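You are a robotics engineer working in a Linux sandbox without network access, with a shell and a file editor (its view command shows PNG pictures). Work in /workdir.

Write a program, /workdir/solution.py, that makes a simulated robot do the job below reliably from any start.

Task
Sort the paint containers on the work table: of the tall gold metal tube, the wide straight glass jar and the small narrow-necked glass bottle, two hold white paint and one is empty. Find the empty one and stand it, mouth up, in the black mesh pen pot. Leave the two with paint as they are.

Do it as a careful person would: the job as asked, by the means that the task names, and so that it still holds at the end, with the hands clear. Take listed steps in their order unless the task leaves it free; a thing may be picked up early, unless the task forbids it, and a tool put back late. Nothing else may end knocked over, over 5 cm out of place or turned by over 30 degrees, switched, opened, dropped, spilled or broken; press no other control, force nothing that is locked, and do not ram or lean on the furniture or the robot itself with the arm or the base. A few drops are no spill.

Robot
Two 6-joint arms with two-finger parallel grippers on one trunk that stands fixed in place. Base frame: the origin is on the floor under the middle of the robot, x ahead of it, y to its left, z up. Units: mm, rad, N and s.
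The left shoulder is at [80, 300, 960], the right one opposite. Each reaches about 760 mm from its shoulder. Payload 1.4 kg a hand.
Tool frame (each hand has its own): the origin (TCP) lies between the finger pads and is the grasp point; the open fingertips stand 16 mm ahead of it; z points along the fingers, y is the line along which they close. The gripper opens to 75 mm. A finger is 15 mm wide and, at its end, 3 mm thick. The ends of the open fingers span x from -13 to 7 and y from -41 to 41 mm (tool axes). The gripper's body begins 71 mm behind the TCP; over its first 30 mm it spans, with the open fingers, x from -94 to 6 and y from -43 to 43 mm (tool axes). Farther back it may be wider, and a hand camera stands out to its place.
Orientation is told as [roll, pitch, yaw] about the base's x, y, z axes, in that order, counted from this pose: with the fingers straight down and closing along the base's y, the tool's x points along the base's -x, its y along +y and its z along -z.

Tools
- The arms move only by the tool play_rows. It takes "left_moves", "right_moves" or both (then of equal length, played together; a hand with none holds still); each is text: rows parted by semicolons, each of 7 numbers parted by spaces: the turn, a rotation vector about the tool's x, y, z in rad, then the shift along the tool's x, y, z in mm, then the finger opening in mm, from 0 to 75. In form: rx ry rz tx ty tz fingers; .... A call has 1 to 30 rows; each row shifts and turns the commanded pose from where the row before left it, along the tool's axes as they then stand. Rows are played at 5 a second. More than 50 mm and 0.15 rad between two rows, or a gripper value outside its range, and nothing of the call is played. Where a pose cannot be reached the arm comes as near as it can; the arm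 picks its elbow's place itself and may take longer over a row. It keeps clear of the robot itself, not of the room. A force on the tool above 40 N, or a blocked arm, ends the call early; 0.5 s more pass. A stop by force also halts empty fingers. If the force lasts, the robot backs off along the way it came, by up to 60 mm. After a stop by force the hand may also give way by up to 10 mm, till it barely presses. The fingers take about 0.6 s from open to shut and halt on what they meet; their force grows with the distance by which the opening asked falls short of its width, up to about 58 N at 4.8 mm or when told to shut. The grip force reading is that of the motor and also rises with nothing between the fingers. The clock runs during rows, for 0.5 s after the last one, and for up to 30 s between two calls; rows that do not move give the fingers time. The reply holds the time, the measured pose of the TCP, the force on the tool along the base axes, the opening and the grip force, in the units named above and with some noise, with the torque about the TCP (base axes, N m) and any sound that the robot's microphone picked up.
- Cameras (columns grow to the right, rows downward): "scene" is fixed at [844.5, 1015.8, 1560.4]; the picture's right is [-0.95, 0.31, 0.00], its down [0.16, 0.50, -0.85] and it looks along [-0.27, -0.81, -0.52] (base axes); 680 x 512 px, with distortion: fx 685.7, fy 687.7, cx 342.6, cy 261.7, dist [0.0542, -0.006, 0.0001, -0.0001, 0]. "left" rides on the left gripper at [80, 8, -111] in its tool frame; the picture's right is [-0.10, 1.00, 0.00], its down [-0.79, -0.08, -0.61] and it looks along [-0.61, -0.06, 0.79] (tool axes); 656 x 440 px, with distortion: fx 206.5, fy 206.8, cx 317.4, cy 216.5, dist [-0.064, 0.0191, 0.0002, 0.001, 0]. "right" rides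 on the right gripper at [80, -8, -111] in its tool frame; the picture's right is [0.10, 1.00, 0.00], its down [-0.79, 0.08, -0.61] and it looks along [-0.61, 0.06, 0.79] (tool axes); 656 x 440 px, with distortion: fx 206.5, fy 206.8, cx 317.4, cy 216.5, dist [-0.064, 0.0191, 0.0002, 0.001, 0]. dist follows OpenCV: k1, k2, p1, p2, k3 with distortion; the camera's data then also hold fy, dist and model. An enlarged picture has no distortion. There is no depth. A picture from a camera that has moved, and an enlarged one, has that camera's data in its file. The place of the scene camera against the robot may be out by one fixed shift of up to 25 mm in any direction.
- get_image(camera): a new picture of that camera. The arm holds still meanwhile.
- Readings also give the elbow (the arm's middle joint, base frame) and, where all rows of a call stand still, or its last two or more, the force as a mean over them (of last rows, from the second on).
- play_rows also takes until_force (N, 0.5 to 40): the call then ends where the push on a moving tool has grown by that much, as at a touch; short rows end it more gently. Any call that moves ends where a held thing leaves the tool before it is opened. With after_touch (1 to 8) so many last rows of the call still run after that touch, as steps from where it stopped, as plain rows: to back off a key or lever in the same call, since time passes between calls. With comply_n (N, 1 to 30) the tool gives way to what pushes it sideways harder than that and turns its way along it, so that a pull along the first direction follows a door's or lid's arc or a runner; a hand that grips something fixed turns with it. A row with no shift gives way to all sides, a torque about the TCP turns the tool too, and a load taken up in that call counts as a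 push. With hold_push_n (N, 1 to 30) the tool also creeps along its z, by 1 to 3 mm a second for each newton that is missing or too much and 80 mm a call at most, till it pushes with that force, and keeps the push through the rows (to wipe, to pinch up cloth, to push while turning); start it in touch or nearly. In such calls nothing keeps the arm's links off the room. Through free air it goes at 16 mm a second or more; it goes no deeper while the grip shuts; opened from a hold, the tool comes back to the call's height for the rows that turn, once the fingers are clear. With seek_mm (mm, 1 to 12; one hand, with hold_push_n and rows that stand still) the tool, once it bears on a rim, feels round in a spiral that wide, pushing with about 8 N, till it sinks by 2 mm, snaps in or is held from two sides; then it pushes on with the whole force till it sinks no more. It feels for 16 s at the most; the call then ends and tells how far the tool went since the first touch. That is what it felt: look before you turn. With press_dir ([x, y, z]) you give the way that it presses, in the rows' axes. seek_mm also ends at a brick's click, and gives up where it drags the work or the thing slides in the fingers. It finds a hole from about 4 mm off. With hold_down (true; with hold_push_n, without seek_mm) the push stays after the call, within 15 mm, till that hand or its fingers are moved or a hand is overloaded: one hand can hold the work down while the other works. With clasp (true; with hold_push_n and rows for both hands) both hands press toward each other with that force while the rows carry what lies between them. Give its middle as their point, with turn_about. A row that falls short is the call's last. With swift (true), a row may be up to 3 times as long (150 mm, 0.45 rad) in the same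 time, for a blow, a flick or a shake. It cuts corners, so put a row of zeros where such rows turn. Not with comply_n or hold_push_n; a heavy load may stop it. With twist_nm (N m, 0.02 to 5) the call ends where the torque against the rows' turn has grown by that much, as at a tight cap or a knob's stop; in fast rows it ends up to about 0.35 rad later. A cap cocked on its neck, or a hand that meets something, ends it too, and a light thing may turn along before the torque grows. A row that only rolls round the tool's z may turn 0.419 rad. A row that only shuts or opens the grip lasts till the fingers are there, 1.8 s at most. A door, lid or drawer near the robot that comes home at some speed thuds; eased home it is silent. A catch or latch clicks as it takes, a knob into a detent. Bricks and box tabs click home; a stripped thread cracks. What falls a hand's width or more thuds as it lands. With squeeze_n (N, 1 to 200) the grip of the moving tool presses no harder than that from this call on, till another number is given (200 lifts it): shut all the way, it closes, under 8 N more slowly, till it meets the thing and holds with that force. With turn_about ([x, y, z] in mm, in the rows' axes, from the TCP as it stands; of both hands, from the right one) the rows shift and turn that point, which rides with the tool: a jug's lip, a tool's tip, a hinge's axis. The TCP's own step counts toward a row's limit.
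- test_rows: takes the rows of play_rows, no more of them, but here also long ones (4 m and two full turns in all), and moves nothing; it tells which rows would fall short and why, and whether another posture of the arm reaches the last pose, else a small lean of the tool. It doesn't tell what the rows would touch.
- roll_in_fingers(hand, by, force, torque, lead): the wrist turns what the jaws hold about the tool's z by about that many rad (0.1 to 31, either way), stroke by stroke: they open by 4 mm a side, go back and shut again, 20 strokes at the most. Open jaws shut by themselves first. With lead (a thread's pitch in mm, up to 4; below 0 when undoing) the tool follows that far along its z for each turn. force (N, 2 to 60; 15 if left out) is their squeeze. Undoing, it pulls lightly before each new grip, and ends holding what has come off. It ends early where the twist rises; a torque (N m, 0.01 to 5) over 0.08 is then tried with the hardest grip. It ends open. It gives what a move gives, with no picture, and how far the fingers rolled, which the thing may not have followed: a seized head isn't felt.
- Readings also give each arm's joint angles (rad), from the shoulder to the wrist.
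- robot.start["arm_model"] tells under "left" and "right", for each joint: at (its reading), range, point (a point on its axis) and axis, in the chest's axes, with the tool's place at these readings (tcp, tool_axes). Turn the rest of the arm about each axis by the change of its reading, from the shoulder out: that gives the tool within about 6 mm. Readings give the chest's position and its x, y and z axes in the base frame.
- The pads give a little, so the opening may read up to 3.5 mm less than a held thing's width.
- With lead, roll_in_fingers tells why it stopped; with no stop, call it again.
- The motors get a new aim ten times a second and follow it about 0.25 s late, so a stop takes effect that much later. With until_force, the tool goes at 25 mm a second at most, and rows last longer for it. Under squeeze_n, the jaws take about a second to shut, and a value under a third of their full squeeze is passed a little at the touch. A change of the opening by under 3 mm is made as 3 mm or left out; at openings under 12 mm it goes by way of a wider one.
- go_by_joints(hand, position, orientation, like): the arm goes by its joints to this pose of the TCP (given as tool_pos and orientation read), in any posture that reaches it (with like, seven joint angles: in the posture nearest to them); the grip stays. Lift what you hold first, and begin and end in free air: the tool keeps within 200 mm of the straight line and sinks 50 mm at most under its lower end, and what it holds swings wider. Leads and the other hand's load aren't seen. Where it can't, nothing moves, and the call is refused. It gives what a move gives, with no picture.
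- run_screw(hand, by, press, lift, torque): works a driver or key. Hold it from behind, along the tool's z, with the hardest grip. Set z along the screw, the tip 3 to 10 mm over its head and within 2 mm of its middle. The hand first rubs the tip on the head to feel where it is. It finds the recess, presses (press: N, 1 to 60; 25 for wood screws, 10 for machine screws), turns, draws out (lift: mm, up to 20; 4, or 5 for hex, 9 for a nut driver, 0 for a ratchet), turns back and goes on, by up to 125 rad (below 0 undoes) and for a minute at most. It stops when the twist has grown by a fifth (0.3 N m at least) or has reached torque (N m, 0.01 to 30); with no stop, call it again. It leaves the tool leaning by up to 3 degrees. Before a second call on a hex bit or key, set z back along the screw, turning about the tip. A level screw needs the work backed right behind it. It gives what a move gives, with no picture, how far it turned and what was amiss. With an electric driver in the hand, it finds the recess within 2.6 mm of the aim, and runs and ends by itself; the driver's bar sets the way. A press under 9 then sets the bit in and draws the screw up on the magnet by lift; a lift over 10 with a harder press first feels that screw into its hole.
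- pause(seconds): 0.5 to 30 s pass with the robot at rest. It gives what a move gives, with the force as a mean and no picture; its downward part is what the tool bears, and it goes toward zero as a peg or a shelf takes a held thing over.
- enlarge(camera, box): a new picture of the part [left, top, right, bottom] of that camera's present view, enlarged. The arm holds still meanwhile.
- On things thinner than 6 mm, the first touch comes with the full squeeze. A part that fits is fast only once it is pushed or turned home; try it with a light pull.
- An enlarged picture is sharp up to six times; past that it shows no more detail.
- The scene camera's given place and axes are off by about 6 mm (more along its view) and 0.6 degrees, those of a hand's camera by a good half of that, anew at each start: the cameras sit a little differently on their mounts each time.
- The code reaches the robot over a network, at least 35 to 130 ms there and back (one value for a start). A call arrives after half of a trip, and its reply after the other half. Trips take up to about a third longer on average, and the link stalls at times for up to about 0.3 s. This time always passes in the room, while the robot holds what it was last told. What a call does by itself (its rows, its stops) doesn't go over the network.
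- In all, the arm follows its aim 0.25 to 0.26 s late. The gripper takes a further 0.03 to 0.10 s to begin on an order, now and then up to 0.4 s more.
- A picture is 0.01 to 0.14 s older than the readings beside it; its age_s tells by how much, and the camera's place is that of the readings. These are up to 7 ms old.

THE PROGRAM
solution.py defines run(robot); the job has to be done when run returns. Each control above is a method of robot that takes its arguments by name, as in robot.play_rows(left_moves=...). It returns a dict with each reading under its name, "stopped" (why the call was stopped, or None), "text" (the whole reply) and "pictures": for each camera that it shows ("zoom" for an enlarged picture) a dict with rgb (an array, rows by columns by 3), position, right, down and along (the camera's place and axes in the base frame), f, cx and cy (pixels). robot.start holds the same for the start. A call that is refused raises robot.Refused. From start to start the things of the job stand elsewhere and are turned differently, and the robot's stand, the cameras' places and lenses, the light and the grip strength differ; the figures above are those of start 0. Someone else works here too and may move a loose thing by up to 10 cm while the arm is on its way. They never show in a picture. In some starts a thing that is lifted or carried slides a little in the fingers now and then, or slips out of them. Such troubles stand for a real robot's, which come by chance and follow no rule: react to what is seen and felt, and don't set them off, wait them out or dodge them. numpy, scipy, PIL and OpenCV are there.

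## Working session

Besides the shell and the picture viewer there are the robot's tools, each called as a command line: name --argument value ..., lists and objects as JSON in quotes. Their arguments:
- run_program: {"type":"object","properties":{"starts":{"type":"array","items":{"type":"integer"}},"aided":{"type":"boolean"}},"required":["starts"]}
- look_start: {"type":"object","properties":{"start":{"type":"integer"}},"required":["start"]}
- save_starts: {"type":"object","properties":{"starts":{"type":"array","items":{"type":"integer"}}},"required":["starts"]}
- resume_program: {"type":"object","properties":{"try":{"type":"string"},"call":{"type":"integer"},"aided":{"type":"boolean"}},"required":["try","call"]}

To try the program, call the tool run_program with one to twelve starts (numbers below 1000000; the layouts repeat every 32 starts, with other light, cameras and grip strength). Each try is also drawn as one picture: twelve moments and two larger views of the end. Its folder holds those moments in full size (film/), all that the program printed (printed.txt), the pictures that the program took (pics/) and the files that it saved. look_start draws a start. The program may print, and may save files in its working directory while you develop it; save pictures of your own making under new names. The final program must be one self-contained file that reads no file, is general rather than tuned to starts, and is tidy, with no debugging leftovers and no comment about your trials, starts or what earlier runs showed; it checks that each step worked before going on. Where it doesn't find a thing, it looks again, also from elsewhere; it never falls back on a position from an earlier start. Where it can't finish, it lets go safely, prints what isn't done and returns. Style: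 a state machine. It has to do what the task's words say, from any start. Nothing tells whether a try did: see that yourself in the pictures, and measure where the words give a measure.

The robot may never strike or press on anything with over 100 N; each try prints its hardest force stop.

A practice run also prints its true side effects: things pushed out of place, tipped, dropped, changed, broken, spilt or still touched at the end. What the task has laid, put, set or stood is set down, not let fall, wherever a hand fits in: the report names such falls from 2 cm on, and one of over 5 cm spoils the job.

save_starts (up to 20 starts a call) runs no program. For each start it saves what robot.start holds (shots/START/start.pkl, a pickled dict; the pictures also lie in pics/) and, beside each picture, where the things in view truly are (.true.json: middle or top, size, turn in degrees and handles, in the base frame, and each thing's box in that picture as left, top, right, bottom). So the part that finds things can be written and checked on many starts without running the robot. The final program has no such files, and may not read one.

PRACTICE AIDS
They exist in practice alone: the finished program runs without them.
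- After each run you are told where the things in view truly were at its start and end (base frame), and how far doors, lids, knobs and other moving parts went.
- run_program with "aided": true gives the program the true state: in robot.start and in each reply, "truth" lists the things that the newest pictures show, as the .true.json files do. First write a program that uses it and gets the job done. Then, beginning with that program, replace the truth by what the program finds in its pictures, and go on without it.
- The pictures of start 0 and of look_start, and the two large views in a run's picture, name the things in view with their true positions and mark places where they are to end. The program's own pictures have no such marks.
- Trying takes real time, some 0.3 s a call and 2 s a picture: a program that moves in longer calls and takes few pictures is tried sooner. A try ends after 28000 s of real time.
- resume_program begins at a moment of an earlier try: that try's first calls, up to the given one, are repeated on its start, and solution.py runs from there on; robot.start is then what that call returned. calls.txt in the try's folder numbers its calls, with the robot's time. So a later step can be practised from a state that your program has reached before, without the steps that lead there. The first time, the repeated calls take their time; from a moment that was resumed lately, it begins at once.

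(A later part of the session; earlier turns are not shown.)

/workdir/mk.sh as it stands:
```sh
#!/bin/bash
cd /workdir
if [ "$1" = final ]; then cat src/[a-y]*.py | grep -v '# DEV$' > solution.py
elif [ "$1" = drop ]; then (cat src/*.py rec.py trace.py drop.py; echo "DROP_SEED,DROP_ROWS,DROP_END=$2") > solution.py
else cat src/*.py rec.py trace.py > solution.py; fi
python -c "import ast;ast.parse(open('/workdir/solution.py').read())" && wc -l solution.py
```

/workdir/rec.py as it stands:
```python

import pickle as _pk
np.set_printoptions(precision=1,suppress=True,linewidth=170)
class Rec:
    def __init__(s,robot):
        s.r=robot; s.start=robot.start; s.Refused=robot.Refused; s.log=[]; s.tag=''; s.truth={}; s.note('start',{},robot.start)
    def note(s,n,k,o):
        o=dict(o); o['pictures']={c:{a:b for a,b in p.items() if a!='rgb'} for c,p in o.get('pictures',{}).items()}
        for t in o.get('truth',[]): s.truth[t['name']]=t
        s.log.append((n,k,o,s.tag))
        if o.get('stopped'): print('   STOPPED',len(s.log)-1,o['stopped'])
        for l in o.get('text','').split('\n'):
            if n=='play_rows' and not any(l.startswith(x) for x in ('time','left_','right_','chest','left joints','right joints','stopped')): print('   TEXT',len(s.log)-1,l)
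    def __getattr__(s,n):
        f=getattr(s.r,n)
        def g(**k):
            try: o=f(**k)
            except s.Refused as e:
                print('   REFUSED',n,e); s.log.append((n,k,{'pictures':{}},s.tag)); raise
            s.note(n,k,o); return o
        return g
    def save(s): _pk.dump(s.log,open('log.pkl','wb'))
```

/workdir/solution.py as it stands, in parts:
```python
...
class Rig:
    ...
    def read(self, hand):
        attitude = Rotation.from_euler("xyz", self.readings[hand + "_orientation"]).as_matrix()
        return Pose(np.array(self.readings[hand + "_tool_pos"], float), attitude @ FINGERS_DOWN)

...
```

```bash
cd /workdir; cat > lint.py <<'E'
import ast,re,collections
s=open('solution.py').read();t=ast.parse(s)
used=collections.Counter(n.id for n in ast.walk(t) if isinstance(n,ast.Name) and isinstance(n.ctx,ast.Load))
used+=collections.Counter(n.attr for n in ast.walk(t) if isinstance(n,ast.Attribute) and isinstance(n.ctx,ast.Load))
for n in ast.walk(t):
    if isinstance(n,(ast.FunctionDef,ast.ClassDef)) and not used[n.name] and not n.name.startswith('__') and '"%s"'%n.name not in s: print('unused def',n.name)
    if isinstance(n,(ast.Import,ast.ImportFrom)):
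        for a in n.names:
            if not used[a.asname or a.name]: print('unused import',a.name)
    if isinstance(n,ast.Name) and isinstance(n.ctx,ast.Store) and not used[n.id] and n.id!='_': print('unused name',n.id,n.lineno)
    if isinstance(n,ast.Attribute) and isinstance(n.ctx,ast.Store) and not used[n.attr]: print('unused attr',n.attr,n.lineno)
    if isinstance(n,ast.FunctionDef):
        loads={m.id for m in ast.walk(n) if isinstance(m,ast.Name) and isinstance(m.ctx,ast.Load)}
        for v in {m.id for m in ast.walk(n) if isinstance(m,ast.Name) and isinstance(m.ctx,ast.Store)}|{a.arg for a in n.args.args}:
            if v not in loads and v not in('_','self'): print('unused local',n.name,v)
print(max(map(len,s.split('\n'))),'longest; blank runs:',len(re.findall(r'\n{4,}',s)))
E
./mk.sh final; python lint.py; grep -n '.\{101,\}' src/[a-y]*.py | grep -v '# DEV$'
```

```text
1379 solution.py
115 longest; blank runs: 0
src/c_plan.py:162:                                              np.array([22, 33, 44, 55]) * DEG, (300, 370, 440, 520)):
src/c_plan.py:170:        parallax = min(norm(np.cross(unit(eye - target), unit(other - target))) for other in other_eyes)
src/e_vision.py:82:        brown = (found[:, 0] < 4.4) & (found[:, 1] > 0.07) & (found[:, 1] < 0.35) & (found[:, 2] < 0.25)
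src/e_vision.py:126:        local = np.column_stack([radius * np.cos(parts[:, 0]), radius * np.sin(parts[:, 0]), parts[:, 1]])
src/e_vision.py:157:    drop = (windows(profile, len(kernel), axis=1) @ kernel) * windows(inside, len(kernel), axis=1).all(-1)
src/e_vision.py:194:    """The root of a weight. What an outline tells only faintly, such as distance, counts less still."""
src/e_vision.py:223:    weight = weight[:6, :6] - weight[:6, 6:] @ np.linalg.solve((weight + prior)[6:, 6:], weight[6:, :6])
src/e_vision.py:224:    return Sighting(stance, gauge_of(weight, half), agree.sum() / max(inside.sum(), 0.5 * len(points)))
src/e_vision.py:244:    places = best_places(view, [(scores[i], guess.shifted(offsets[i])) for i in np.argsort(-scores)[:40]], 2)
src/e_vision.py:256:        if view.project(foot + np.vstack([offsets[::37], offsets[::37] + HEIGHT[name] * UP]))[1].any():
src/f_belief.py:119:        """The best sighting of a thing near its place, as gauged slopes, gauged miss and quality."""
src/f_belief.py:138:        """Take in what the views show near the known places. Gives the quality by thing and camera."""
src/f_belief.py:154:        for name, camera, quality, misfit in zip(names, cameras, qualities, left_over.reshape(-1, 6)):
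src/f_belief.py:175:        found = [seen for view in views for seen in look_all_over(self.placed(view, name), name, area)]
src/f_belief.py:179:            if seen.quality > FAINTEST[name] + 0.08 and all(norm(foot - old) > 35 for old in places):
src/f_belief.py:200:            if name == "tube" and self.holder or name in GLASS and max(seen[name].values(), default=0) > 0.55:
src/f_belief.py:207:            for foot in after.other_places(name, [view for view in views if view.camera not in seen[name]], area):
src/f_belief.py:213:                        and not trial.mixes_up_glass() and not (known and norm(foot - known.foot) > reach + 10)):
src/g_rig.py:11:    return stance.foot + grid(side, side, (-margin, HEIGHT[name] + margin)) @ frame(stance.axis, (1, 0, 0)).T
src/g_rig.py:61:        lead, twist = limited(told.pos - now.pos, 35), turn(limited(turn_between(now.rot, told.rot), 0.08))
src/g_rig.py:74:            there = norm(level(miss)) < 2 and abs(miss[2]) < 7 and norm(turn_between(now.rot, aim.rot)) < 0.03
src/g_rig.py:95:            box = self.lenses[camera].place(belief.pose(camera) @ self.mounts[camera]).box_round(np.vstack(points))
src/h_job.py:90:                and norm(level(self.tube.foot - self.pot.foot)) < RADIUS["pot"] - RADIUS["tube"] + 8)
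src/h_job.py:93:        return self.rig.fingers[hand] == 0 and HELD_WIDTH[0] < self.rig.opening(hand) < HELD_WIDTH[1]
src/h_job.py:97:        at_first, now = (dot(grip.at(HEIGHT["tube"]), grip.axis) for grip in (self.first_grip, self.belief.grip))
src/h_job.py:141:        poses = plan_watch(plan.watcher, self.pot.at(105), around, self.belief.pose("scene").pos, other_eyes)
src/h_job.py:145:        poses = [self.plan.placing.tool(grip, self.pot, height) for height in (HOVER_HEIGHT + 20, 0)]
src/h_job.py:166:            self.belief.let_go(Stance(level(foot) + support * UP), doubt_of((10.0, 10.0, 2.0), 4 * DEG))
src/h_job.py:174:        return State.PLAN if evidence("tube", self.look(["tube"])["tube"]) > CONVINCING else State.SURVEY
src/h_job.py:199:                raise Stuck(f"no paint shows in the {name}, so the tube isn't known to be the empty one")
src/h_job.py:212:        work = [backed(at_tube, STANDOFF), at_tube, at_tube.shifted(120 * UP), *self.work_at_pot(plan.grip)]
src/h_job.py:260:            self.move_tube(Stance(level(foot) + max(foot[2] + 10, TABLE + 34) * UP), self.present_heading())
src/h_job.py:273:        if self.needs_regrip() and 2 * norm(level(self.tube.foot - self.home)) < norm(self.pot.foot - self.home):
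src/h_job.py:284:            value, way = plan_route(plan.hand, self.rig.pose(plan.hand), goal, self.around(plan.hand), grip)
src/h_job.py:296:            doubt = self.belief.widest((self.belief.slopes("tube", 0) - self.belief.slopes("pot", RIM))[:2])
src/h_job.py:301:                eyes.append((self.rig.pose(self.plan.watcher) @ self.rig.mounts[self.plan.watcher]).pos)
src/h_job.py:303:            elif aside < 3.5 and above < 22 and norm(goal.axis - self.tube.axis) < 3 * DEG or self.tube_in_pot():
src/h_job.py:339:        spots = [self.home] + [self.home + share * (foot - self.home) for foot in others for share in (0.25, 0.5)]
src/h_job.py:347:            if value <= 0 or around.gap(Stance(spot).at(np.array([20.0, 90.0]))).min() < RADIUS["tube"] + 14:
src/h_job.py:374:                self.lower_onto(Stance(level(self.tube.foot) + support * UP), self.present_heading())
```

```bash
cd /workdir && cat mk.sh && wc -l src/*.py solution.py && grep -n '.\{101,\}' src/[a-y]*.py | grep -v '# DEV$' | wc -l
```

```text
#!/bin/bash
cd /workdir
if [ "$1" = final ]; then cat src/[a-y]*.py | grep -v '# DEV$' > solution.py
elif [ "$1" = drop ]; then (cat src/*.py rec.py trace.py drop.py; echo "DROP_SEED,DROP_ROWS,DROP_END=$2") > solution.py
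else cat src/*.py rec.py trace.py > solution.py; fi
python -c "import ast;ast.parse(open('/workdir/solution.py').read())" && wc -l solution.py
   121 src/a_head.py
   123 src/b_body.py
   181 src/c_plan.py
   259 src/e_vision.py
   218 src/f_belief.py
   102 src/g_rig.py
   381 src/h_job.py
     6 src/z_dev.py
  1379 solution.py
  2770 total
40
```

```bash
cd /workdir && sed -n 1,420p solution.py
```

```text
"""Stand the empty paint container in the black mesh pen pot.

Lengths are in mm and angles in rad, in the robot's base frame.
"""
from collections import Counter
from contextlib import suppress
from copy import deepcopy
from dataclasses import dataclass, field
from enum import Enum
from itertools import product

import cv2
import numpy as np
from scipy.linalg import block_diag
from scipy.spatial.transform import Rotation

HANDS = ("left", "right")
UP = np.array([0.0, 0.0, 1.0])
DEG = np.pi / 180

# The workplace and the things of the job.
TABLE = 760.0
CLUTTER_SIDE, CLUTTER_TOP = -120.0, TABLE + 65  # low office things lie to the right of this
WALL_SIDE = -400.0
RADIUS = {"tube": 25.0, "bottle": 35.0, "jar": 42.0, "pot": 40.0}
HEIGHT = {"tube": 210.0, "bottle": 150.0, "jar": 155.0, "pot": 98.0}
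POT_FLOOR = 4.0
GLASS = ("jar", "bottle")


# ---------------------------------------------------------------- geometry

def norm(v):
    return np.linalg.norm(v, axis=-1)


def unit(v):
    return v / np.maximum(norm(v), 1e-9)[..., None]


def dot(a, b):
    return np.sum(a * b, axis=-1)


def level(v):
    """The horizontal part of a vector."""
    return v * (1 - UP)


def square_to(v, axis):
    """The part of v that is square to a unit axis."""
    return v - dot(v, axis)[..., None] * axis


def turn(rotvec):
    return Rotation.from_rotvec(rotvec).as_matrix()


def turn_between(start, end):
    """The rotation vector, in base axes, that takes one attitude to another."""
    return Rotation.from_matrix(end @ start.T).as_rotvec()


def frame(axis, hint):
    """Axes whose z is the given axis and whose x lies toward the hint."""
    x = unit(square_to(np.asarray(hint, float), axis))
    return np.column_stack([x, np.cross(axis, x), axis])


def limited(v, most):
    return v * min(1.0, most / max(norm(v), 1e-9))


@dataclass
class Pose:
    pos: np.ndarray
    rot: np.ndarray

    def __matmul__(self, other):
        return Pose(self.pos + self.rot @ other.pos, self.rot @ other.rot)

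    def inverse(self):
        return Pose(-self.rot.T @ self.pos, self.rot.T)

    def shifted(self, by):
        return Pose(self.pos + by, self.rot)

    def toward(self, other, share):
        return Pose(self.pos + share * (other.pos - self.pos),
                    turn(share * turn_between(self.rot, other.rot)) @ self.rot)


@dataclass
class Stance:
    """How a round thing stands: the middle of its foot, and its axis toward the mouth."""
    foot: np.ndarray
    axis: np.ndarray = field(default_factory=UP.copy)

    def at(self, height):
        return self.foot + np.multiply.outer(height, self.axis)

    def moved(self, pose):
        return Stance(pose.pos + pose.rot @ self.foot, pose.rot @ self.axis)

    def shifted(self, by):
        return Stance(self.foot + by, self.axis)

    @property
    def tilt(self):
        return np.arccos(np.clip(self.axis[2], -1, 1))


def sweep(poses, step, angle_step):
    """Poses at even steps along straight legs through the given ones, without the first."""
    out = []
    for a, b in zip(poses, poses[1:]):
        size = max(norm(b.pos - a.pos) / step, norm(turn_between(a.rot, b.rot)) / angle_step)
        count = max(1, int(np.ceil(size)))
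        out += [a.toward(b, (i + 1) / count) for i in range(count)]
    return out


# ---------------------------------------------------------------- the robot's body

ARM_BASE = {"left": np.array([60.0, 300.0, 960.0]), "right": np.array([60.0, -300.0, 960.0])}
SHOULDER_OUT, UPPER_ARM, FOREARM, WRIST_LINK, FOREARM_KINK = 20.0, 264.0, 252.3, 74.0, 0.24
WRIST_IN_TOOL = np.array([-44.0, 0.0, -166.3])
CAMERA_IN_TOOL = np.array([80.0, 0.0, -111.0])
FINGERS_DOWN = np.diag([-1.0, 1.0, -1.0])
OPEN = 75.0
LONG_SLIDE = 35.0

# Balls (x, y, z, radius) in the tool frame that enclose the open fingers and the rest of the hand.
FINGER_BALLS = [(x, side * y, z, r) for side in (-1, 1) for x, y, z, r in
                [(-3, 40, 7, 10), (-9, 46, -14, 15), (-14, 53, -42, 20), (-45, 53, -52, 20),
                 (-72, 53, -62, 18), (-30, 49, -26, 14)]]
BODY_BALLS = [(-18, -22, -84, 25), (-14, 0, -84, 22), (-18, 22, -84, 25),
              (-70, -22, -84, 27), (-70, 22, -84, 27), (-44, 0, -122, 33),
              (-44, 0, -166, 36), (-108, 0, -166, 42),
              (8, 0, -118, 12), (32, 0, -118, 12), (56, 0, -118, 14), (85, 0, -118, 25)]
HAND_BALLS = np.array(FINGER_BALLS + BODY_BALLS, float)
ARM_SHARES = np.linspace(0, 1, 6)
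BALL_RADII = np.r_[HAND_BALLS[:, 3], np.full(2 * len(ARM_SHARES), 45.0)]


def other_hand(hand):
    return HANDS[hand == HANDS[0]]


def posture(hand, poses):
    """For each tool pose: the room left in reach and joints (mm), and the middles of the balls."""
    pos, rot = np.array([p.pos for p in poses]), np.array([p.rot for p in poses])
    wrist, ahead = pos + rot @ WRIST_IN_TOOL, rot[:, :, 2]
    out = unit(level(wrist - ARM_BASE[hand]))
    side = np.cross(UP, out)
    link = unit(square_to(ahead, side))
    shoulder, knuckle = ARM_BASE[hand] + SHOULDER_OUT * out, wrist - WRIST_LINK * link
    span = knuckle - shoulder
    length = norm(span)

    def slope(v):
        return np.arctan2(dot(v, out), v[:, 2])

    spread = (UPPER_ARM ** 2 + length ** 2 - FOREARM ** 2) / (2 * UPPER_ARM * length)
    lift = slope(span) - np.arccos(np.clip(spread, -1, 1))
    elbow = shoulder + UPPER_ARM * (np.sin(lift)[:, None] * out + np.cos(lift)[:, None] * UP)
    pitch = slope(link) - slope(knuckle - elbow) - FOREARM_KINK
    pitch = (pitch + np.pi) % (2 * np.pi) - np.pi
    yaw = np.arcsin(np.clip(dot(ahead, side), -1, 1))
    roll = np.arccos(np.clip(dot(np.cross(side, link), rot[:, :, 0]), -1, 1))
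    joint_room = np.min([1.53 - abs(pitch), 1.35 - abs(yaw), 2.05 - roll, lift + 0.6], axis=0)
    room = np.min([UPPER_ARM + FOREARM - length, length - 170, 200 * joint_room], axis=0)
    shares = ARM_SHARES[None, :, None]
    balls = np.concatenate([pos[:, None] + np.einsum("nij,kj->nki", rot, HAND_BALLS[:, :3]),
                            knuckle[:, None] + shares * (elbow - knuckle)[:, None],
                            elbow[:, None] + shares * (shoulder - elbow)[:, None]], axis=1)
    return room, balls


def balls_at(hand, poses):
    """The arm at these poses as rows of x, y, z, radius."""
    middles = posture(hand, poses)[1]
    return np.column_stack([middles.reshape(-1, 3), np.tile(BALL_RADII, len(poses))])


def pointing(heading, pitch):
    """Tool axes with the fingers toward a level heading and pitched down, closing level."""
    z = np.cos(pitch) * heading - np.sin(pitch) * UP
    return frame(z, -np.sin(pitch) * heading - np.cos(pitch) * UP)


def outward(hand, point, swing=0.0):
    """The level direction from an arm's base to a point, swung to the left by an angle."""
    return turn(swing * UP) @ unit(level(point - ARM_BASE[hand]))


def gap_to_corner(beside, above):
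    """Distance to a solid, given how far beside it and above it points are."""
    outside = np.hypot(np.maximum(beside, 0), np.maximum(above, 0))
    return outside + np.minimum(np.maximum(beside, above), 0)


def gap_to_thing(points, name, stance):
    """Distance from points to the cylinder that encloses a thing."""
    offset = points - stance.at(HEIGHT[name] / 2)
    return gap_to_corner(norm(square_to(offset, stance.axis)) - RADIUS[name],
                         abs(dot(offset, stance.axis)) - HEIGHT[name] / 2)


def gap_to_room(points):
    clutter = gap_to_corner(points[..., 1] - CLUTTER_SIDE, points[..., 2] - CLUTTER_TOP)
    return np.minimum(clutter, points[..., 1] - WALL_SIDE)


@dataclass
class Surroundings:
    """What an arm has to keep clear of: the room, the things of the job and the other arm."""
    things: dict
    balls: np.ndarray = field(default_factory=lambda: np.zeros((0, 4)))

    def without(self, *names):
        rest = {name: stance for name, stance in self.things.items() if name not in names}
        return Surroundings(rest, self.balls)

    def gap(self, points):
        gaps = [np.full(points.shape[:-1], 1000.0)]
        gaps += [gap_to_thing(points, name, stance) for name, stance in self.things.items()]
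        if len(self.balls):
            apart = norm(points[..., None, :] - self.balls[:, :3]) - self.balls[:, 3]
            gaps.append(apart.min(axis=-1))
        return np.min(gaps, axis=0)

    def margins(self, hand, poses, held=None):
        """For each pose: the room in reach, and the clearance of the arm and a held tube."""
        room, balls = posture(hand, poses)
        gaps = np.min([self.gap(balls), gap_to_room(balls), balls[..., 2] - TABLE], axis=0)
        clear = (gaps - BALL_RADII).min(axis=1)
        if held is not None:
            spine = np.array([held.moved(p).at(np.linspace(18, 190, 6)) for p in poses])
            gaps = np.minimum(self.gap(spine), gap_to_room(spine)).min(axis=1)
            # Where there is a choice, a tube that slides down should still miss the glass.
            slid = self.without("pot").gap(spine[:, 0] - LONG_SLIDE * UP)
            clear = np.minimum(clear, np.minimum(gaps, np.maximum(slid, 36)) - RADIUS["tube"] - 2)
        return room, clear

# ---------------------------------------------------------------- planning

GRIP_HEIGHTS = (132.0, 146.0, 170.0)
GRIP_DEPTH = 8.0
PALM_ROOM = 24.0
STANDOFF = 85.0
RIM = HEIGHT["pot"] - POT_FLOOR
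HOVER_HEIGHT = RIM + 24
SWINGS = np.arange(-60, 61, 10) * DEG
LEANS = np.array([(0, 0), (4, 1), (7, 3), (10, 5)]) * DEG


def merit(room, clear):
    """How good the tightest spot of a move is; below zero it can't be done safely."""
    room, clear = np.min(room), np.min(clear)
    if room < 3 or clear < 6:
        return min(room - 3, 0) + min(clear - 6, 0)
    return 80 * (1 - np.exp(-room / 18)) + 90 * (1 - np.exp(-clear / 20))


def grip_at(pitch, height):
    """The tube in the tool frame, held from the side by fingers that slant toward its foot."""
    axis = np.array([-np.cos(pitch), 0.0, -np.sin(pitch)])
    return Stance(-GRIP_DEPTH * UP - height * axis, axis)


def tool_for(grip, stance, heading):
    """The tool pose, coming from the heading, at which a tube so gripped has this stance."""
    rot = frame(stance.axis, heading) @ frame(grip.axis, UP).T
    return Pose(stance.foot - rot @ grip.foot, rot)


def backed(pose, distance):
    return pose.shifted(-distance * pose.rot[:, 2])


@dataclass
class Placing:
    """How the hand stands over the pot. A lean, foot away from the robot, lends it reach."""
    heading: np.ndarray
    lean: float
    seated_lean: float

    def stance(self, pot, height):
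        """The tube with its foot at a height over the pot's floor."""
        lean = np.interp(height, (0, RIM), (self.seated_lean, self.lean))
        axis = np.cos(lean) * UP - np.sin(lean) * self.heading
        inside = max(RIM - height, 0) / 2
        return Stance(pot.at(POT_FLOOR + height + inside) - inside * axis, axis)

    def tool(self, grip, pot, height):
        return tool_for(grip, self.stance(pot, height), self.heading)


def plan_placing(hand, grip, around):
    """The best way to put a tube so gripped into the pot, and its merit."""
    pot, options = around.things["pot"], []
    for swing, (lean, seated_lean) in product(SWINGS, LEANS):
        placing = Placing(outward(hand, pot.foot, swing), lean, seated_lean)
        poses = [placing.tool(grip, pot, height) for height in (HOVER_HEIGHT, 45, 0)]
        poses.append(backed(poses[-1], STANDOFF))
        value = merit(*around.without("tube").margins(hand, poses))
        options.append((value, value - 8 * abs(swing) - 80 * lean, placing))
    value, _, placing = max(options, key=lambda option: (option[0] > 0, option[1]))
    return value, placing


def plan_approach(hand, grip, around):
    """The best heading from which to take the standing tube with this grip, and its merit."""
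    tube, options = around.things["tube"], []
    for swing in SWINGS:
        heading = outward(hand, tube.foot, swing)
        pose = tool_for(grip, tube, heading)
        poses = [backed(pose, STANDOFF), backed(pose, STANDOFF / 2), pose, pose.shifted(50 * UP)]
        value = merit(*around.without("tube").margins(hand, poses))
        options.append((value, value - 8 * abs(swing), heading))
    value, _, heading = max(options, key=lambda option: (option[0] > 0, option[1]))
    return value, heading


def plan_route(hand, start, goal, around, held=None):
    """The best of several ways from start to goal, level or over the top, and its merit."""
    ways = [[start, goal]]
    for rise, pull in product((0, 35, 70, 120, 170), (0, 50, 110)):
        cruise = max(start.pos[2], goal.pos[2]) + rise
        for end_pull in {0, pull / 2}:
            vias = []
            for share, back in ((0, end_pull), (0.5, pull), (1, end_pull)):
                via = start.toward(goal, share)
                vias.append(via.shifted((cruise - via.pos[2]) * UP - back * outward(hand, via.pos)))
            ways.append([start, *vias, goal])
    options = []
    for way in ways:
        poses = sweep(way, 25, 0.15)
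        room, clear = around.margins(hand, [start] + poses, held)
        # A tight spot at the start is no reason to stay there, as long as it gets no tighter.
        room[(room >= room[0] - 1) & (room < 4)] = 4
        clear[(clear >= clear[0] - 1) & (clear < 7)] = 7
        value = merit(room, clear)
        options.append((value, value - 0.35 * len(poses), way))
    value, _, way = max(options, key=lambda option: (option[0] > 0, option[1]))
    return value, way


@dataclass
class Plan:
    hand: str
    grip: Stance
    heading: np.ndarray
    placing: Placing

    @property
    def watcher(self):
        return other_hand(self.hand)


def plan_job(around):
    """Choose the hand and the grip that serve best at the tube, at the pot and between them."""
    tube, pot, options = around.things["tube"], around.things["pot"], []
    for hand, pitch, height in product(HANDS, np.arange(0, 36, 5) * DEG, GRIP_HEIGHTS):
        if (HEIGHT["tube"] - height) * np.sin(pitch) > PALM_ROOM:
            continue
        grip = grip_at(pitch, height)
        at_tube, heading = plan_approach(hand, grip, around)
        if at_tube <= 0:
            continue
        at_pot, placing = plan_placing(hand, grip, around)
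        if at_pot > 0:
            value = (min(at_tube, at_pot) + 0.2 * (at_tube + at_pot)
                     + 25 * pitch - 80 * placing.lean - 0.6 * height)
            options.append((value, Plan(hand, grip, heading, placing)))
    best = None
    for value, plan in sorted(options, key=lambda option: -option[0])[:5]:
        between, _ = plan_route(plan.hand, tool_for(plan.grip, tube, plan.heading).shifted(30 * UP),
                                plan.placing.tool(plan.grip, pot, HOVER_HEIGHT),
                                around.without("tube"), plan.grip)
        if between > 0 and (best is None or value + 0.5 * between > best[0]):
            best = (value + 0.5 * between, plan)


def watching(hand, target, swing, elevation, distance):
    """The tool pose whose camera sees the target from there, clear of its own fingers."""
    heading = outward(hand, target, swing)
    rot = pointing(heading, elevation + 12 * DEG)
    eye = target - distance * (np.cos(elevation) * heading - np.sin(elevation) * UP)
    return Pose(eye - rot @ CAMERA_IN_TOOL, rot)


def sight_gap(eye, target, around):
    """By how much the line of sight misses what stands round, short of the target itself."""
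    line = target + np.multiply.outer(np.arange(50, min(norm(eye - target), 900), 20),
                                      unit(eye - target))
    return around.gap(line).min()


def plan_watch(hand, target, around, scene_eye, other_eyes):
    """Poses, the best first, from which a hand sees the target at an angle to other eyes."""
    options = []
    for swing, elevation, distance in product(np.arange(-60, 61, 15) * DEG,
                                              np.array([22, 33, 44, 55]) * DEG, (300, 370, 440, 520)):
        pose = watching(hand, target, swing, elevation, distance)
        room, clear = around.margins(hand, [pose])
        if room[0] < 12 or clear[0] < 35:
            continue
        eye = pose.pos + pose.rot @ CAMERA_IN_TOOL
        sight = sight_gap(eye, target, around.without("pot", "tube"))
        scene_sight = sight_gap(scene_eye, target, Surroundings({}, balls_at(hand, [pose])))
        parallax = min(norm(np.cross(unit(eye - target), unit(other - target))) for other in other_eyes)
        value = (min(clear[0], 80) + 1.5 * min(sight, 50) + min(scene_sight, 60)
                 + 120 * min(parallax, 0.65) - 0.06 * distance - 8 * abs(swing))
        options.append((value, pose))
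    return [pose for _, pose in sorted(options, key=lambda option: -option[0])]
```

```bash
cd /workdir && sed -n 420,900p solution.py
```

```text
def lookout(hand, ahead, aside, inward):
    """A pose high over the near edge of the table, from which the hand's camera overlooks it."""
    side = 1 if hand == "left" else -1
    return Pose(np.array([ahead, side * aside, 1090.0]),
                pointing(turn(-side * inward * UP)[:, 0], 65 * DEG))

# ---------------------------------------------------------------- seeing

# Each thing's tell-tale colour, and the parts that have it as (radius, from height, to height,
# 1 for a solid or -1 for a hole). Of the glass containers it is the paint that shows.
LOOKS = {"tube": ("gold", [(23.7, 0, 210, 1), (22, 209, 210, -1)]),
         "pot": ("grey", [(41, 93, 98, 1), (36.8, 93, 98, -1), (41, 0, 9, 1)]),
         "jar": ("white", [(40, 10, 78, 1)]),
         "bottle": ("white", [(33, 9, 41, 1)])}
EDGE_BIAS = {"gold": 0.7, "grey": 0.9, "white": 2.5}
WORK_AREA = np.array([[420.0, 870.0], [-340.0, 470.0]])


def ramp(value, low, high):
    return np.clip((value - low) / (high - low), 0, 1)


def grid(xs, ys, zs):
    return np.stack(np.meshgrid(xs, ys, zs, indexing="ij"), axis=-1).reshape(-1, 3).astype(float)


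class Lens:
    """Where a camera stands and how it maps the room to its picture."""

    def __init__(self, picture):
        axes = np.column_stack([picture[key] for key in ("right", "down", "along")])
        self.given = Pose(np.array(picture["position"], float), axes)
        self.eye, self.axes = self.given.pos, self.given.rot
        self.focal = np.array([picture["f"], picture.get("fy", picture["f"])])
        self.centre = np.array([picture["cx"], picture["cy"]])
        self.distortion = picture.get("dist", np.zeros(5))
        self.size = np.array(picture["rgb"].shape[1::-1])

    def place(self, pose):
        self.eye, self.axes = pose.pos, pose.rot
        return self

    def project(self, points):
        """The pixels of points, and whether they lie in the picture."""
        seen = (points - self.eye) @ self.axes
        depth = np.maximum(seen[..., 2], 1.0)
        x, y = seen[..., 0] / depth, seen[..., 1] / depth
        k1, k2, p1, p2, _ = self.distortion
        if k1:
            square = np.minimum(x * x + y * y, 6.0)
            radial = 1 + square * (k1 + k2 * square)
            x, y = (x * radial + 2 * p1 * x * y + p2 * (square + 2 * x * x),
                    y * radial + 2 * p2 * x * y + p1 * (square + 2 * y * y))
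        u, v = x * self.focal[0] + self.centre[0], y * self.focal[1] + self.centre[1]
        inside = (u >= 1) & (v >= 1) & (u <= self.size[0] - 2) & (v <= self.size[1] - 2)
        return np.stack([u, v], axis=-1), inside

    def box_round(self, points):
        """The part of the picture that holds these points, if there is one."""
        pixels, inside = self.project(points)
        low, high = np.maximum(pixels.min(axis=0), 0), np.minimum(pixels.max(axis=0), self.size)
        if not inside.any() or min(high - low) < 12:
            return None
        return [int(value) for value in (*low, *high)]


class View(Lens):
    """One picture, as colour maps that are measured against the table's brown."""

    def __init__(self, camera, picture, table, arm_balls):
        super().__init__(picture)
        self.camera, self.arm_balls, self.blockers = camera, arm_balls, arm_balls
        red, green, blue = cv2.split(np.log(
            cv2.GaussianBlur(picture["rgb"].astype(np.float32), (0, 0), 0.9) + 8))
        tones = np.dstack([(red + green + blue) / 3, red - green, green - blue])
        self.table = self.table_tone(tones) if table is None else table
        light, red, yellow = cv2.split(tones - self.table.astype(np.float32))
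        self.maps = {
            "gold": ramp(yellow, 0.1, 0.45) * ramp(red, -0.24, -0.14) * ramp(red, 0.5, 0.35),
            "grey": ramp(red, -0.02, -0.14) * ramp(yellow, 0.2, 0.08) * ramp(light, 1.0, 0.6),
            "white": (ramp(light, 0.3, 0.7) * ramp(abs(red + 0.17), 0.09, 0.055)
                      * ramp(abs(yellow + 0.02), 0.14, 0.09))}

    def table_tone(self, tones):
        pixels, inside = self.project(grid(range(500, 900, 8), range(-200, 300, 8), [TABLE]))
        found = tones[tuple(pixels[inside].astype(int).T[::-1])]
        brown = (found[:, 0] < 4.4) & (found[:, 1] > 0.07) & (found[:, 1] < 0.35) & (found[:, 2] < 0.25)
        return np.median(found[brown], axis=0) if brown.sum() > 50 else np.array([3.8, 0.18, 0.09])

    def hides(self, points):
        """Whether one of the blocking balls is in front of each point."""
        middles, radii = self.blockers[:, :3] - self.eye, self.blockers[:, 3] + 4
        apart = norm(middles) > radii + 20
        middles, rays = middles[apart], unit(points - self.eye)
        nearest = np.clip(rays @ middles.T, 0, norm(points - self.eye)[:, None])
        return (norm(nearest[..., None] * rays[:, None] - middles) < radii[apart]).any(axis=1)

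    def sample(self, colour, points):
        """A colour map at a table of points, and whether each is in the picture."""
        pixels, inside = self.project(points)
        pixels = np.clip(pixels, -5, 5000).astype(np.float32)
        return cv2.remap(self.maps[colour], pixels, None, cv2.INTER_LINEAR), inside


def shows_no_paint(view, stance):
    """Whether a view has a free line to where a glass should stand, and no paint shows there."""
    points = stance.at(28.0) + grid((-15, 0, 15), (-15, 0, 15), [0])
    white, inside = view.sample("white", points[None])
    free = inside[0] & ~view.hides(points)
    return free.mean() > 0.6 and white[0][free].mean() < 0.2


def outline(name, stance, eye, spacing):
    """Points along a thing's outline as seen from the eye, and the directions out of it."""
    axes = frame(stance.axis, eye - stance.foot)
    away, _, above = axes.T @ (eye - stance.foot)
    all_points, all_normals = [], []
    for radius, low, high, solid in LOOKS[name][1]:
        if solid < 0 and above < high + 0.1 * away:
            continue
        graze = np.arccos(min(radius / away, 1))
        count = int(2 * np.pi * radius / spacing)
        angles = (np.arange(count) + 0.5) * 2 * np.pi / count - np.pi
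        parts = []
        for height, cap_shows in ((high, above > high), (low, above < low)):
            arc = angles[((abs(angles) < graze) != cap_shows) == (solid > 0)]
            parts += [(a, height, -np.sin(a), np.cos(a), 0) for a in arc]
        for height in np.arange(low + spacing, high - spacing / 2, spacing):
            parts += [(-graze, height, 0, 0, 1), (graze, height, 0, 0, 1)]
        parts = np.array(parts).reshape(-1, 5)
        local = np.column_stack([radius * np.cos(parts[:, 0]), radius * np.sin(parts[:, 0]), parts[:, 1]])
        points = stance.foot + local @ axes.T
        normals = unit(np.cross(points - eye, parts[:, 2:] @ axes.T))
        outward_sign = np.sign(dot(normals, points - stance.at((low + high) / 2)))
        all_points.append(points)
        all_normals.append(normals * (solid * outward_sign)[:, None])
    return np.vstack(all_points), np.vstack(all_normals)


def scan(view, name, stance, offsets):
    """How well a thing's outline matches the picture at each of these offsets from a stance."""
    colour = LOOKS[name][0]
    points, normals = outline(name, stance, view.eye, 16)
    inset, outset = (2.5, 5.0) if name == "pot" else (7.0, 7.0)
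    inner, seen = view.sample(colour, offsets[:, None] + (points - inset * normals))
    outer, also_seen = view.sample(colour, offsets[:, None] + (points + outset * normals))
    return ((inner * (1.25 - outer) - 0.25 * outer) * (seen & also_seen)).mean(axis=1)


def find_edges(view, colour, points, normals, reach):
    """How far out from each point its colour ends, how clearly, and whether it is in view."""
    pixel = np.median(norm(points - view.eye)) / view.focal[0]
    step = max(0.6 * pixel, reach / 20)
    width, count = max(2, round(max(2 * pixel, 1.8) / step)), int(np.ceil(reach / step))
    along = np.arange(-count - width - 1, count + width + 2) * step
    lines = points[:, None] + along[None, :, None] * normals[:, None]
    beside = 1.2 * unit(np.cross(points - view.eye, normals))[:, None]
    samples = [view.sample(colour, lines + side * beside) for side in (0, -1, 1)]
    profile, inside = np.mean([values for values, _ in samples], axis=0), samples[0][1]
    kernel = np.r_[np.ones(width), 0, -np.ones(width)] / width
    windows = np.lib.stride_tricks.sliding_window_view
    drop = (windows(profile, len(kernel), axis=1) @ kernel) * windows(inside, len(kernel), axis=1).all(-1)
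    along = along[width:-width]
    best = 1 + np.argmax((drop * (1 - 0.35 * (along / along[-1]) ** 2))[:, 1:-1], axis=1)
    before, peak, after = (drop[np.arange(len(points)), best + i] for i in (-1, 0, 1))
    fine = np.clip(0.5 * (before - after) / np.minimum(before - 2 * peak + after, -1e-3), -1, 1)
    return along[best] + fine * step, peak, inside[:, inside.shape[1] // 2]


@dataclass
class Sighting:
    """A thing's stance as one picture has it. The gauge (6 x 6) turns a deviation from it into
    independent errors in standard deviations; the quality is the share of the outline found."""
    stance: Stance
    gauge: np.ndarray
    quality: float


def deviation(name, stance, other):
    """The shift of the middle and the turn of the axis that take the other stance to this one."""
    half = HEIGHT[name] / 2
    return np.r_[stance.at(half) - other.at(half), np.cross(other.axis, stance.axis)]


def edge_biases(stance, eye, points, normals):
    """Ways in which light and blur may shift whole stretches of an outline, one a column."""
    across = unit(np.cross(stance.axis, eye - stance.foot))
    sideways, endways = normals @ across, normals @ unit(np.cross(eye - stance.foot, across))
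    height = (points - stance.foot) @ stance.axis
    share = (height - height.min()) / np.ptp(height)
    columns = [np.ones(len(points))]
    for sign in (-1, 1):
        side = np.maximum(sign * sideways, 0)
        columns += [side * share, side * (1 - share), 1.5 * np.maximum(sign * endways, 0)]
    return np.column_stack(columns)


def gauge_of(weight, half):
    """The root of a weight. What an outline tells only faintly, such as distance, counts less still."""
    scale = np.r_[np.ones(3), np.full(3, half)]
    strength, modes = np.linalg.eigh(weight / np.outer(scale, scale))
    strength = np.maximum(strength, 0)
    return (modes * strength / np.sqrt(strength + 0.25)).T * scale


def fit(view, name, guess):
    """Lay a thing's outline on the edges of its colour, beginning at a guess."""
    colour, half, stance = LOOKS[name][0], HEIGHT[name] / 2, guess
    pixel = norm(guess.at(half) - view.eye) / view.focal[0]
    noise = (0.4 + 0.3 * pixel) * (2 if colour == "white" else 1)
    bias = EDGE_BIAS[colour] + 0.3 * pixel
    prior = np.diag(1 / np.r_[np.full(3, 30.0), np.full(3, 5 * DEG), np.full(7, bias)] ** 2)
    for reach in np.maximum((12, 9, 6, 4, 3, 3), 4 * noise):
        points, normals = outline(name, stance, view.eye, 5)
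        offsets, clarity, inside = find_edges(view, colour, points, normals, reach)
        slopes = np.hstack([normals, np.cross(points - stance.at(half), normals),
                            edge_biases(stance, view.eye, points, normals)])
        inside &= ~view.hides(points + offsets[:, None] * normals)
        trust, change = inside * ramp(clarity, 0.15, 0.45), np.zeros(13)
        drift = np.r_[deviation(name, stance, guess), np.zeros(7)]
        for scale in np.maximum(np.array([1.5, 0.9, 0.6, 0.45]) * reach, 3 * noise):
            agree = trust * np.maximum(1 - ((offsets - slopes @ change) / scale) ** 2, 0) ** 2
            weighted = slopes.T * agree / (2 * max(noise, scale / 4)) ** 2
            weight = weighted @ slopes
            change = np.linalg.solve(weight + prior, weighted @ offsets - prior @ drift)
        axis = turn(change[3:6]) @ stance.axis
        stance = Stance(stance.at(half) + change[:3] - half * axis, axis)
    weight = weight[:6, :6] - weight[:6, 6:] @ np.linalg.solve((weight + prior)[6:, 6:], weight[6:, :6])
    return Sighting(stance, gauge_of(weight, half), agree.sum() / max(inside.sum(), 0.5 * len(points)))


def best_places(view, scored, count):
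    """Of (score, stance) pairs, the best few stances that lie apart in the picture."""
    places = []
    for score, stance in sorted(scored, key=lambda pair: -pair[0]):
        apart = all(norm(square_to(stance.foot - old.foot, unit(old.foot - view.eye))) > 14
                    for old in places)
        if score > 0.06 and apart and len(places) < count:
            places.append(stance)
    return places


def look_near(view, name, guess, spread):
    """Sightings of a thing within some mm of where it should be."""
    ray = unit(guess.at(HEIGHT[name] / 2) - view.eye)
    steps = 4 * np.arange(-(spread // 4), spread // 4 + 1)
    offsets = grid(steps, steps, (-spread / 2, 0, spread / 2)) @ frame(ray, guess.axis).T
    scores = scan(view, name, guess, offsets)
    places = best_places(view, [(scores[i], guess.shifted(offsets[i])) for i in np.argsort(-scores)[:40]], 2)
    if places and name == "tube":
        # The near and the far rim of its mouth are easily taken for each other.
        places += [guess] + [places[0].shifted(slide * guess.axis) for slide in (-14, 14)]
    return [fit(view, name, place) for place in places]


def look_all_over(view, name, area):
    """Look for a thing that stands anywhere in an area, given as ranges of x and y."""
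    steps, scored = np.arange(-42, 43, 6), []
    offsets = grid(steps, steps, (-18, 0, 18))
    for foot in grid(*(np.arange(low + 45, high, 90) for low, high in area), [TABLE]):
        if view.project(foot + np.vstack([offsets[::37], offsets[::37] + HEIGHT[name] * UP]))[1].any():
            scores = scan(view, name, Stance(foot), offsets)
            scored.append((scores.max(), Stance(foot + offsets[scores.argmax()])))
    return [fit(view, name, place) for place in best_places(view, scored, 4)]

# ---------------------------------------------------------------- keeping track

CAMERAS = ("scene", *HANDS)
SLOT = {name: slice(6 * i, 6 * i + 6) for i, name in enumerate((*CAMERAS, *RADIUS))}
NO_ERROR = Pose(np.zeros(3), np.eye(3))
FAINTEST = {"tube": 0.25, "pot": 0.22, "jar": 0.35, "bottle": 0.35}
CONVINCING = 0.33
GATE = 36.0


def evidence(name, qualities):
    return sum(quality - FAINTEST[name] for quality in qualities.values())


def doubt_of(shift, tilt):
    """The covariance of a shift and a turn that have these standard deviations."""
    return np.diag(np.r_[np.broadcast_to(shift, 3), np.broadcast_to(tilt, 3)] ** 2)


def lever(arm):
    """How a shift and a turn about a pivot show at a point this far from it."""
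    return np.block([[np.eye(3), np.cross(np.eye(3), arm).T], [np.zeros((3, 3)), np.eye(3)]])


SCENE_DOUBT = doubt_of(14.0, 0.5 * DEG)
HAND_DOUBT = doubt_of(8.0, 2.6 * DEG)
ON_TABLE = doubt_of((35.0, 35.0, 1.2), 0.4 * DEG)


class Belief:
    """A Kalman filter on where the things are and how far the scene camera and the hands
    lie from where they are said to be. A held tube is kept in the frame of its hand."""

    def __init__(self, given):
        self.given = dict(given)
        self.error = dict.fromkeys(CAMERAS, NO_ERROR)
        self.things, self.holder, self.grip = {}, None, None
        self.doubt = block_diag(SCENE_DOUBT, HAND_DOUBT, HAND_DOUBT, *[ON_TABLE] * len(RADIUS))

    def pose(self, part):
        return self.given[part] @ self.error[part]

    def pivot(self, part):
        return backed(self.pose(part), 100).pos

    def corrected(self, camera, given):
        """The true pose of what rides with a camera's carrier and is said to be at a pose."""
        return self.pose(camera) @ self.given[camera].inverse() @ given

    def placed(self, view, name):
        """The view from its camera's true pose, with the arms and the tube in a thing's way."""
        view.blockers = view.arm_balls
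        if name != "tube" and "tube" in self.things:
            spine = self.things["tube"].at(np.linspace(18, 192, 9))
            view.blockers = np.vstack([view.arm_balls, np.column_stack([spine, np.full(9, 22.0)])])
        return view.place(self.corrected(view.camera, view.given))

    def put(self, name, stance, doubt):
        """Start afresh on a thing."""
        self.things[name] = stance
        self.doubt[SLOT[name], :] = self.doubt[:, SLOT[name]] = 0
        self.loosen(name, doubt)

    def loosen(self, name, doubt):
        self.doubt[SLOT[name], SLOT[name]] += doubt

    def take_hold(self, hand):
        self.holder, self.grip = hand, self.things["tube"].moved(self.pose(hand).inverse())
        self.put("tube", self.things["tube"], doubt_of(8.0, 3 * DEG))

    def let_go(self, stance, doubt):
        self.holder = self.grip = None
        self.put("tube", stance, doubt)

    def hand_moved(self, hand, given):
        """The farther a hand goes, the less its old error tells about the new one."""
        before, self.given[hand] = self.given[hand], given
        keep = np.exp(-0.006 - norm(given.pos - before.pos) / 1500
                      - norm(turn_between(before.rot, given.rot)) / 3)
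        self.error[hand] = NO_ERROR.toward(self.error[hand], keep)
        self.doubt[SLOT[hand], :] *= keep
        self.doubt[:, SLOT[hand]] *= keep
        self.loosen(hand, (1 - keep ** 2) * HAND_DOUBT)
        if hand == self.holder:
            self.things["tube"] = self.grip.moved(self.pose(hand))
            self.loosen("tube", doubt_of((1.5, 1.5, 12.0), 0.8 * DEG))

    def slopes(self, name, height, camera=None):
        """How all errors show at a height on a thing, in the room or as a camera sees it."""
        stance, slopes = self.things[name], np.zeros((6, len(self.doubt)))
        slopes[:, SLOT[name]] = lever((height - HEIGHT[name] / 2) * stance.axis)
        if name == "tube" and self.holder:
            slopes[:, SLOT[self.holder]] += lever(stance.at(height) - self.pivot(self.holder))
        if camera:
            slopes[:, SLOT[camera]] -= lever(stance.at(height) - self.pivot(camera))
        return slopes

    def widest(self, slopes):
        """The standard deviation of these combinations of errors, in its worst direction."""
        return np.sqrt(np.linalg.eigvalsh(slopes @ self.doubt @ slopes.T)[-1])

    def amend(self, change):
        for name, stance in self.things.items():
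            shift, tip = change[SLOT[name]].reshape(2, 3)
            axis, half = turn(tip) @ stance.axis, HEIGHT[name] / 2
            self.things[name] = Stance(stance.at(half) + shift - half * axis, axis)
        if self.holder:
            self.grip = self.things["tube"].moved(self.pose(self.holder).inverse())
        for part in CAMERAS:
            shift, tip = change[SLOT[part]].reshape(2, 3)
            pose, pivot = self.pose(part), self.pivot(part)
            pose = Pose(pivot + shift + turn(tip) @ (pose.pos - pivot), turn(tip) @ pose.rot)
            self.error[part] = self.given[part].inverse() @ pose
        if self.holder:
            self.things["tube"] = self.grip.moved(self.pose(self.holder))

    def sight(self, name, view):
        """The best sighting of a thing near its place, as gauged slopes, gauged miss and quality."""
        self.placed(view, name)
        guess, slopes = self.things[name], self.slopes(name, HEIGHT[name] / 2, view.camera)
        if not view.project(guess.at(np.linspace(0, HEIGHT[name], 5)))[1].any():
            return None
        options = []
        for seen in look_near(view, name, guess, min(2.5 * self.widest(slopes[:3]) + 8, 60)):
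            gauge = seen.gauge
            if name == "tube" and view.camera == self.holder:
                # The dark mirror image of the fingers passes for the tube's end.
                gauge = square_to(gauge.T, unit(gauge[:, :3] @ seen.stance.axis)).T
            rows, miss = gauge @ slopes, gauge @ deviation(name, seen.stance, guess)
            surprise = miss @ np.linalg.solve(np.eye(6) + rows @ self.doubt @ rows.T, miss)
            if seen.quality > FAINTEST[name] and surprise < GATE:
                options.append((seen.quality - 0.006 * surprise, (rows, miss, seen.quality)))
        return max(options, key=lambda option: option[0])[1] if options else None

    def absorb(self, views):
        """Take in what the views show near the known places. Gives the quality by thing and camera."""
        seen = {name: {} for name in RADIUS}
        found = [(name, view.camera, *sighting) for name in self.things for view in views
                 if (sighting := self.sight(name, view))]
        if not found:
            return seen
        names, cameras, rows, miss, qualities = zip(*found)
        rows, miss = np.vstack(rows), np.hstack(miss)
        trust, known = np.ones(len(miss)), np.linalg.inv(self.doubt)
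        for _ in range(6):
            self.doubt = np.linalg.inv(known + rows.T * trust @ rows)
            change = self.doubt @ rows.T @ (trust * miss)
            left_over = (miss - rows @ change) ** 2
            trust = 1 / (1 + (left_over / 7) ** 2)
        self.amend(change)
        for name, camera, quality, misfit in zip(names, cameras, qualities, left_over.reshape(-1, 6)):
            if misfit.sum() < GATE:
                seen[name][camera] = quality
        return seen

    def age(self):
        """Loosen all a little, lest the same small bias be taken in time and again."""
        self.loosen("scene", doubt_of(0.7, 0.03 * DEG))
        for hand in HANDS:
            self.loosen(hand, doubt_of(1.0, 0.3 * DEG))
        for name in self.things:
            self.loosen(name, doubt_of((1.5, 1.5, 0.3), 0.1 * DEG))

    def vacancies(self, name, views):
        """How many views show no paint where this glass container is believed to stand."""
        if name not in GLASS or name not in self.things:
            return 0
        return sum(shows_no_paint(self.placed(view, name), self.things[name]) for view in views)

    def other_places(self, name, views, area):
        """Where in an area these views suggest that a thing may stand, the likeliest first."""
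        found = [seen for view in views for seen in look_all_over(self.placed(view, name), name, area)]
        places = []
        for seen in sorted(found, key=lambda seen: -seen.quality):
            foot = level(seen.stance.at(40)) + TABLE * UP
            if seen.quality > FAINTEST[name] + 0.08 and all(norm(foot - old) > 35 for old in places):
                places.append(foot)
        return places[:3]

    def mixes_up_glass(self):
        feet = [self.things[name].foot for name in GLASS if name in self.things]
        return len(feet) == 2 and norm(feet[0] - feet[1]) < 55

    def updated(self, views):
        """The belief after these views, and the quality of each sighting by thing and camera.
        A thing that some view misses is tried at other places, for it may have been moved."""
        def outcome(before):
            after = deepcopy(before)
            seen = after.absorb(views)
            return after, seen, sum(evidence(name, seen[name]) - 0.2 * after.vacancies(name, views)
                                    for name in RADIUS)

        self.age()
        before = self
        after, seen, score = outcome(before)
        for name in RADIUS:
            if name == "tube" and self.holder or name in GLASS and max(seen[name].values(), default=0) > 0.55:
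                continue
            area, known, reach = WORK_AREA, after.things.get(name), np.inf
            if known:
                reach = 45 if name in GLASS and not after.vacancies(name, views) else 135
                area = known.foot[:2, None] + np.array([-reach, reach])
            to_beat = score + 0.2
            for foot in after.other_places(name, [view for view in views if view.camera not in seen[name]], area):
                moved = deepcopy(before)
                moved.put(name, Stance(foot), ON_TABLE)
                trial, trial_seen, trial_score = outcome(moved)
                foot = level(trial.things[name].foot) + TABLE * UP
                if (trial_score > to_beat and evidence(name, trial_seen[name]) > CONVINCING
                        and not trial.mixes_up_glass() and not (known and norm(foot - known.foot) > reach + 10)):
                    moved.put(name, Stance(foot), ON_TABLE)
                    before, after, seen = moved, trial, trial_seen
                    score = to_beat = trial_score
        return after, seen
```

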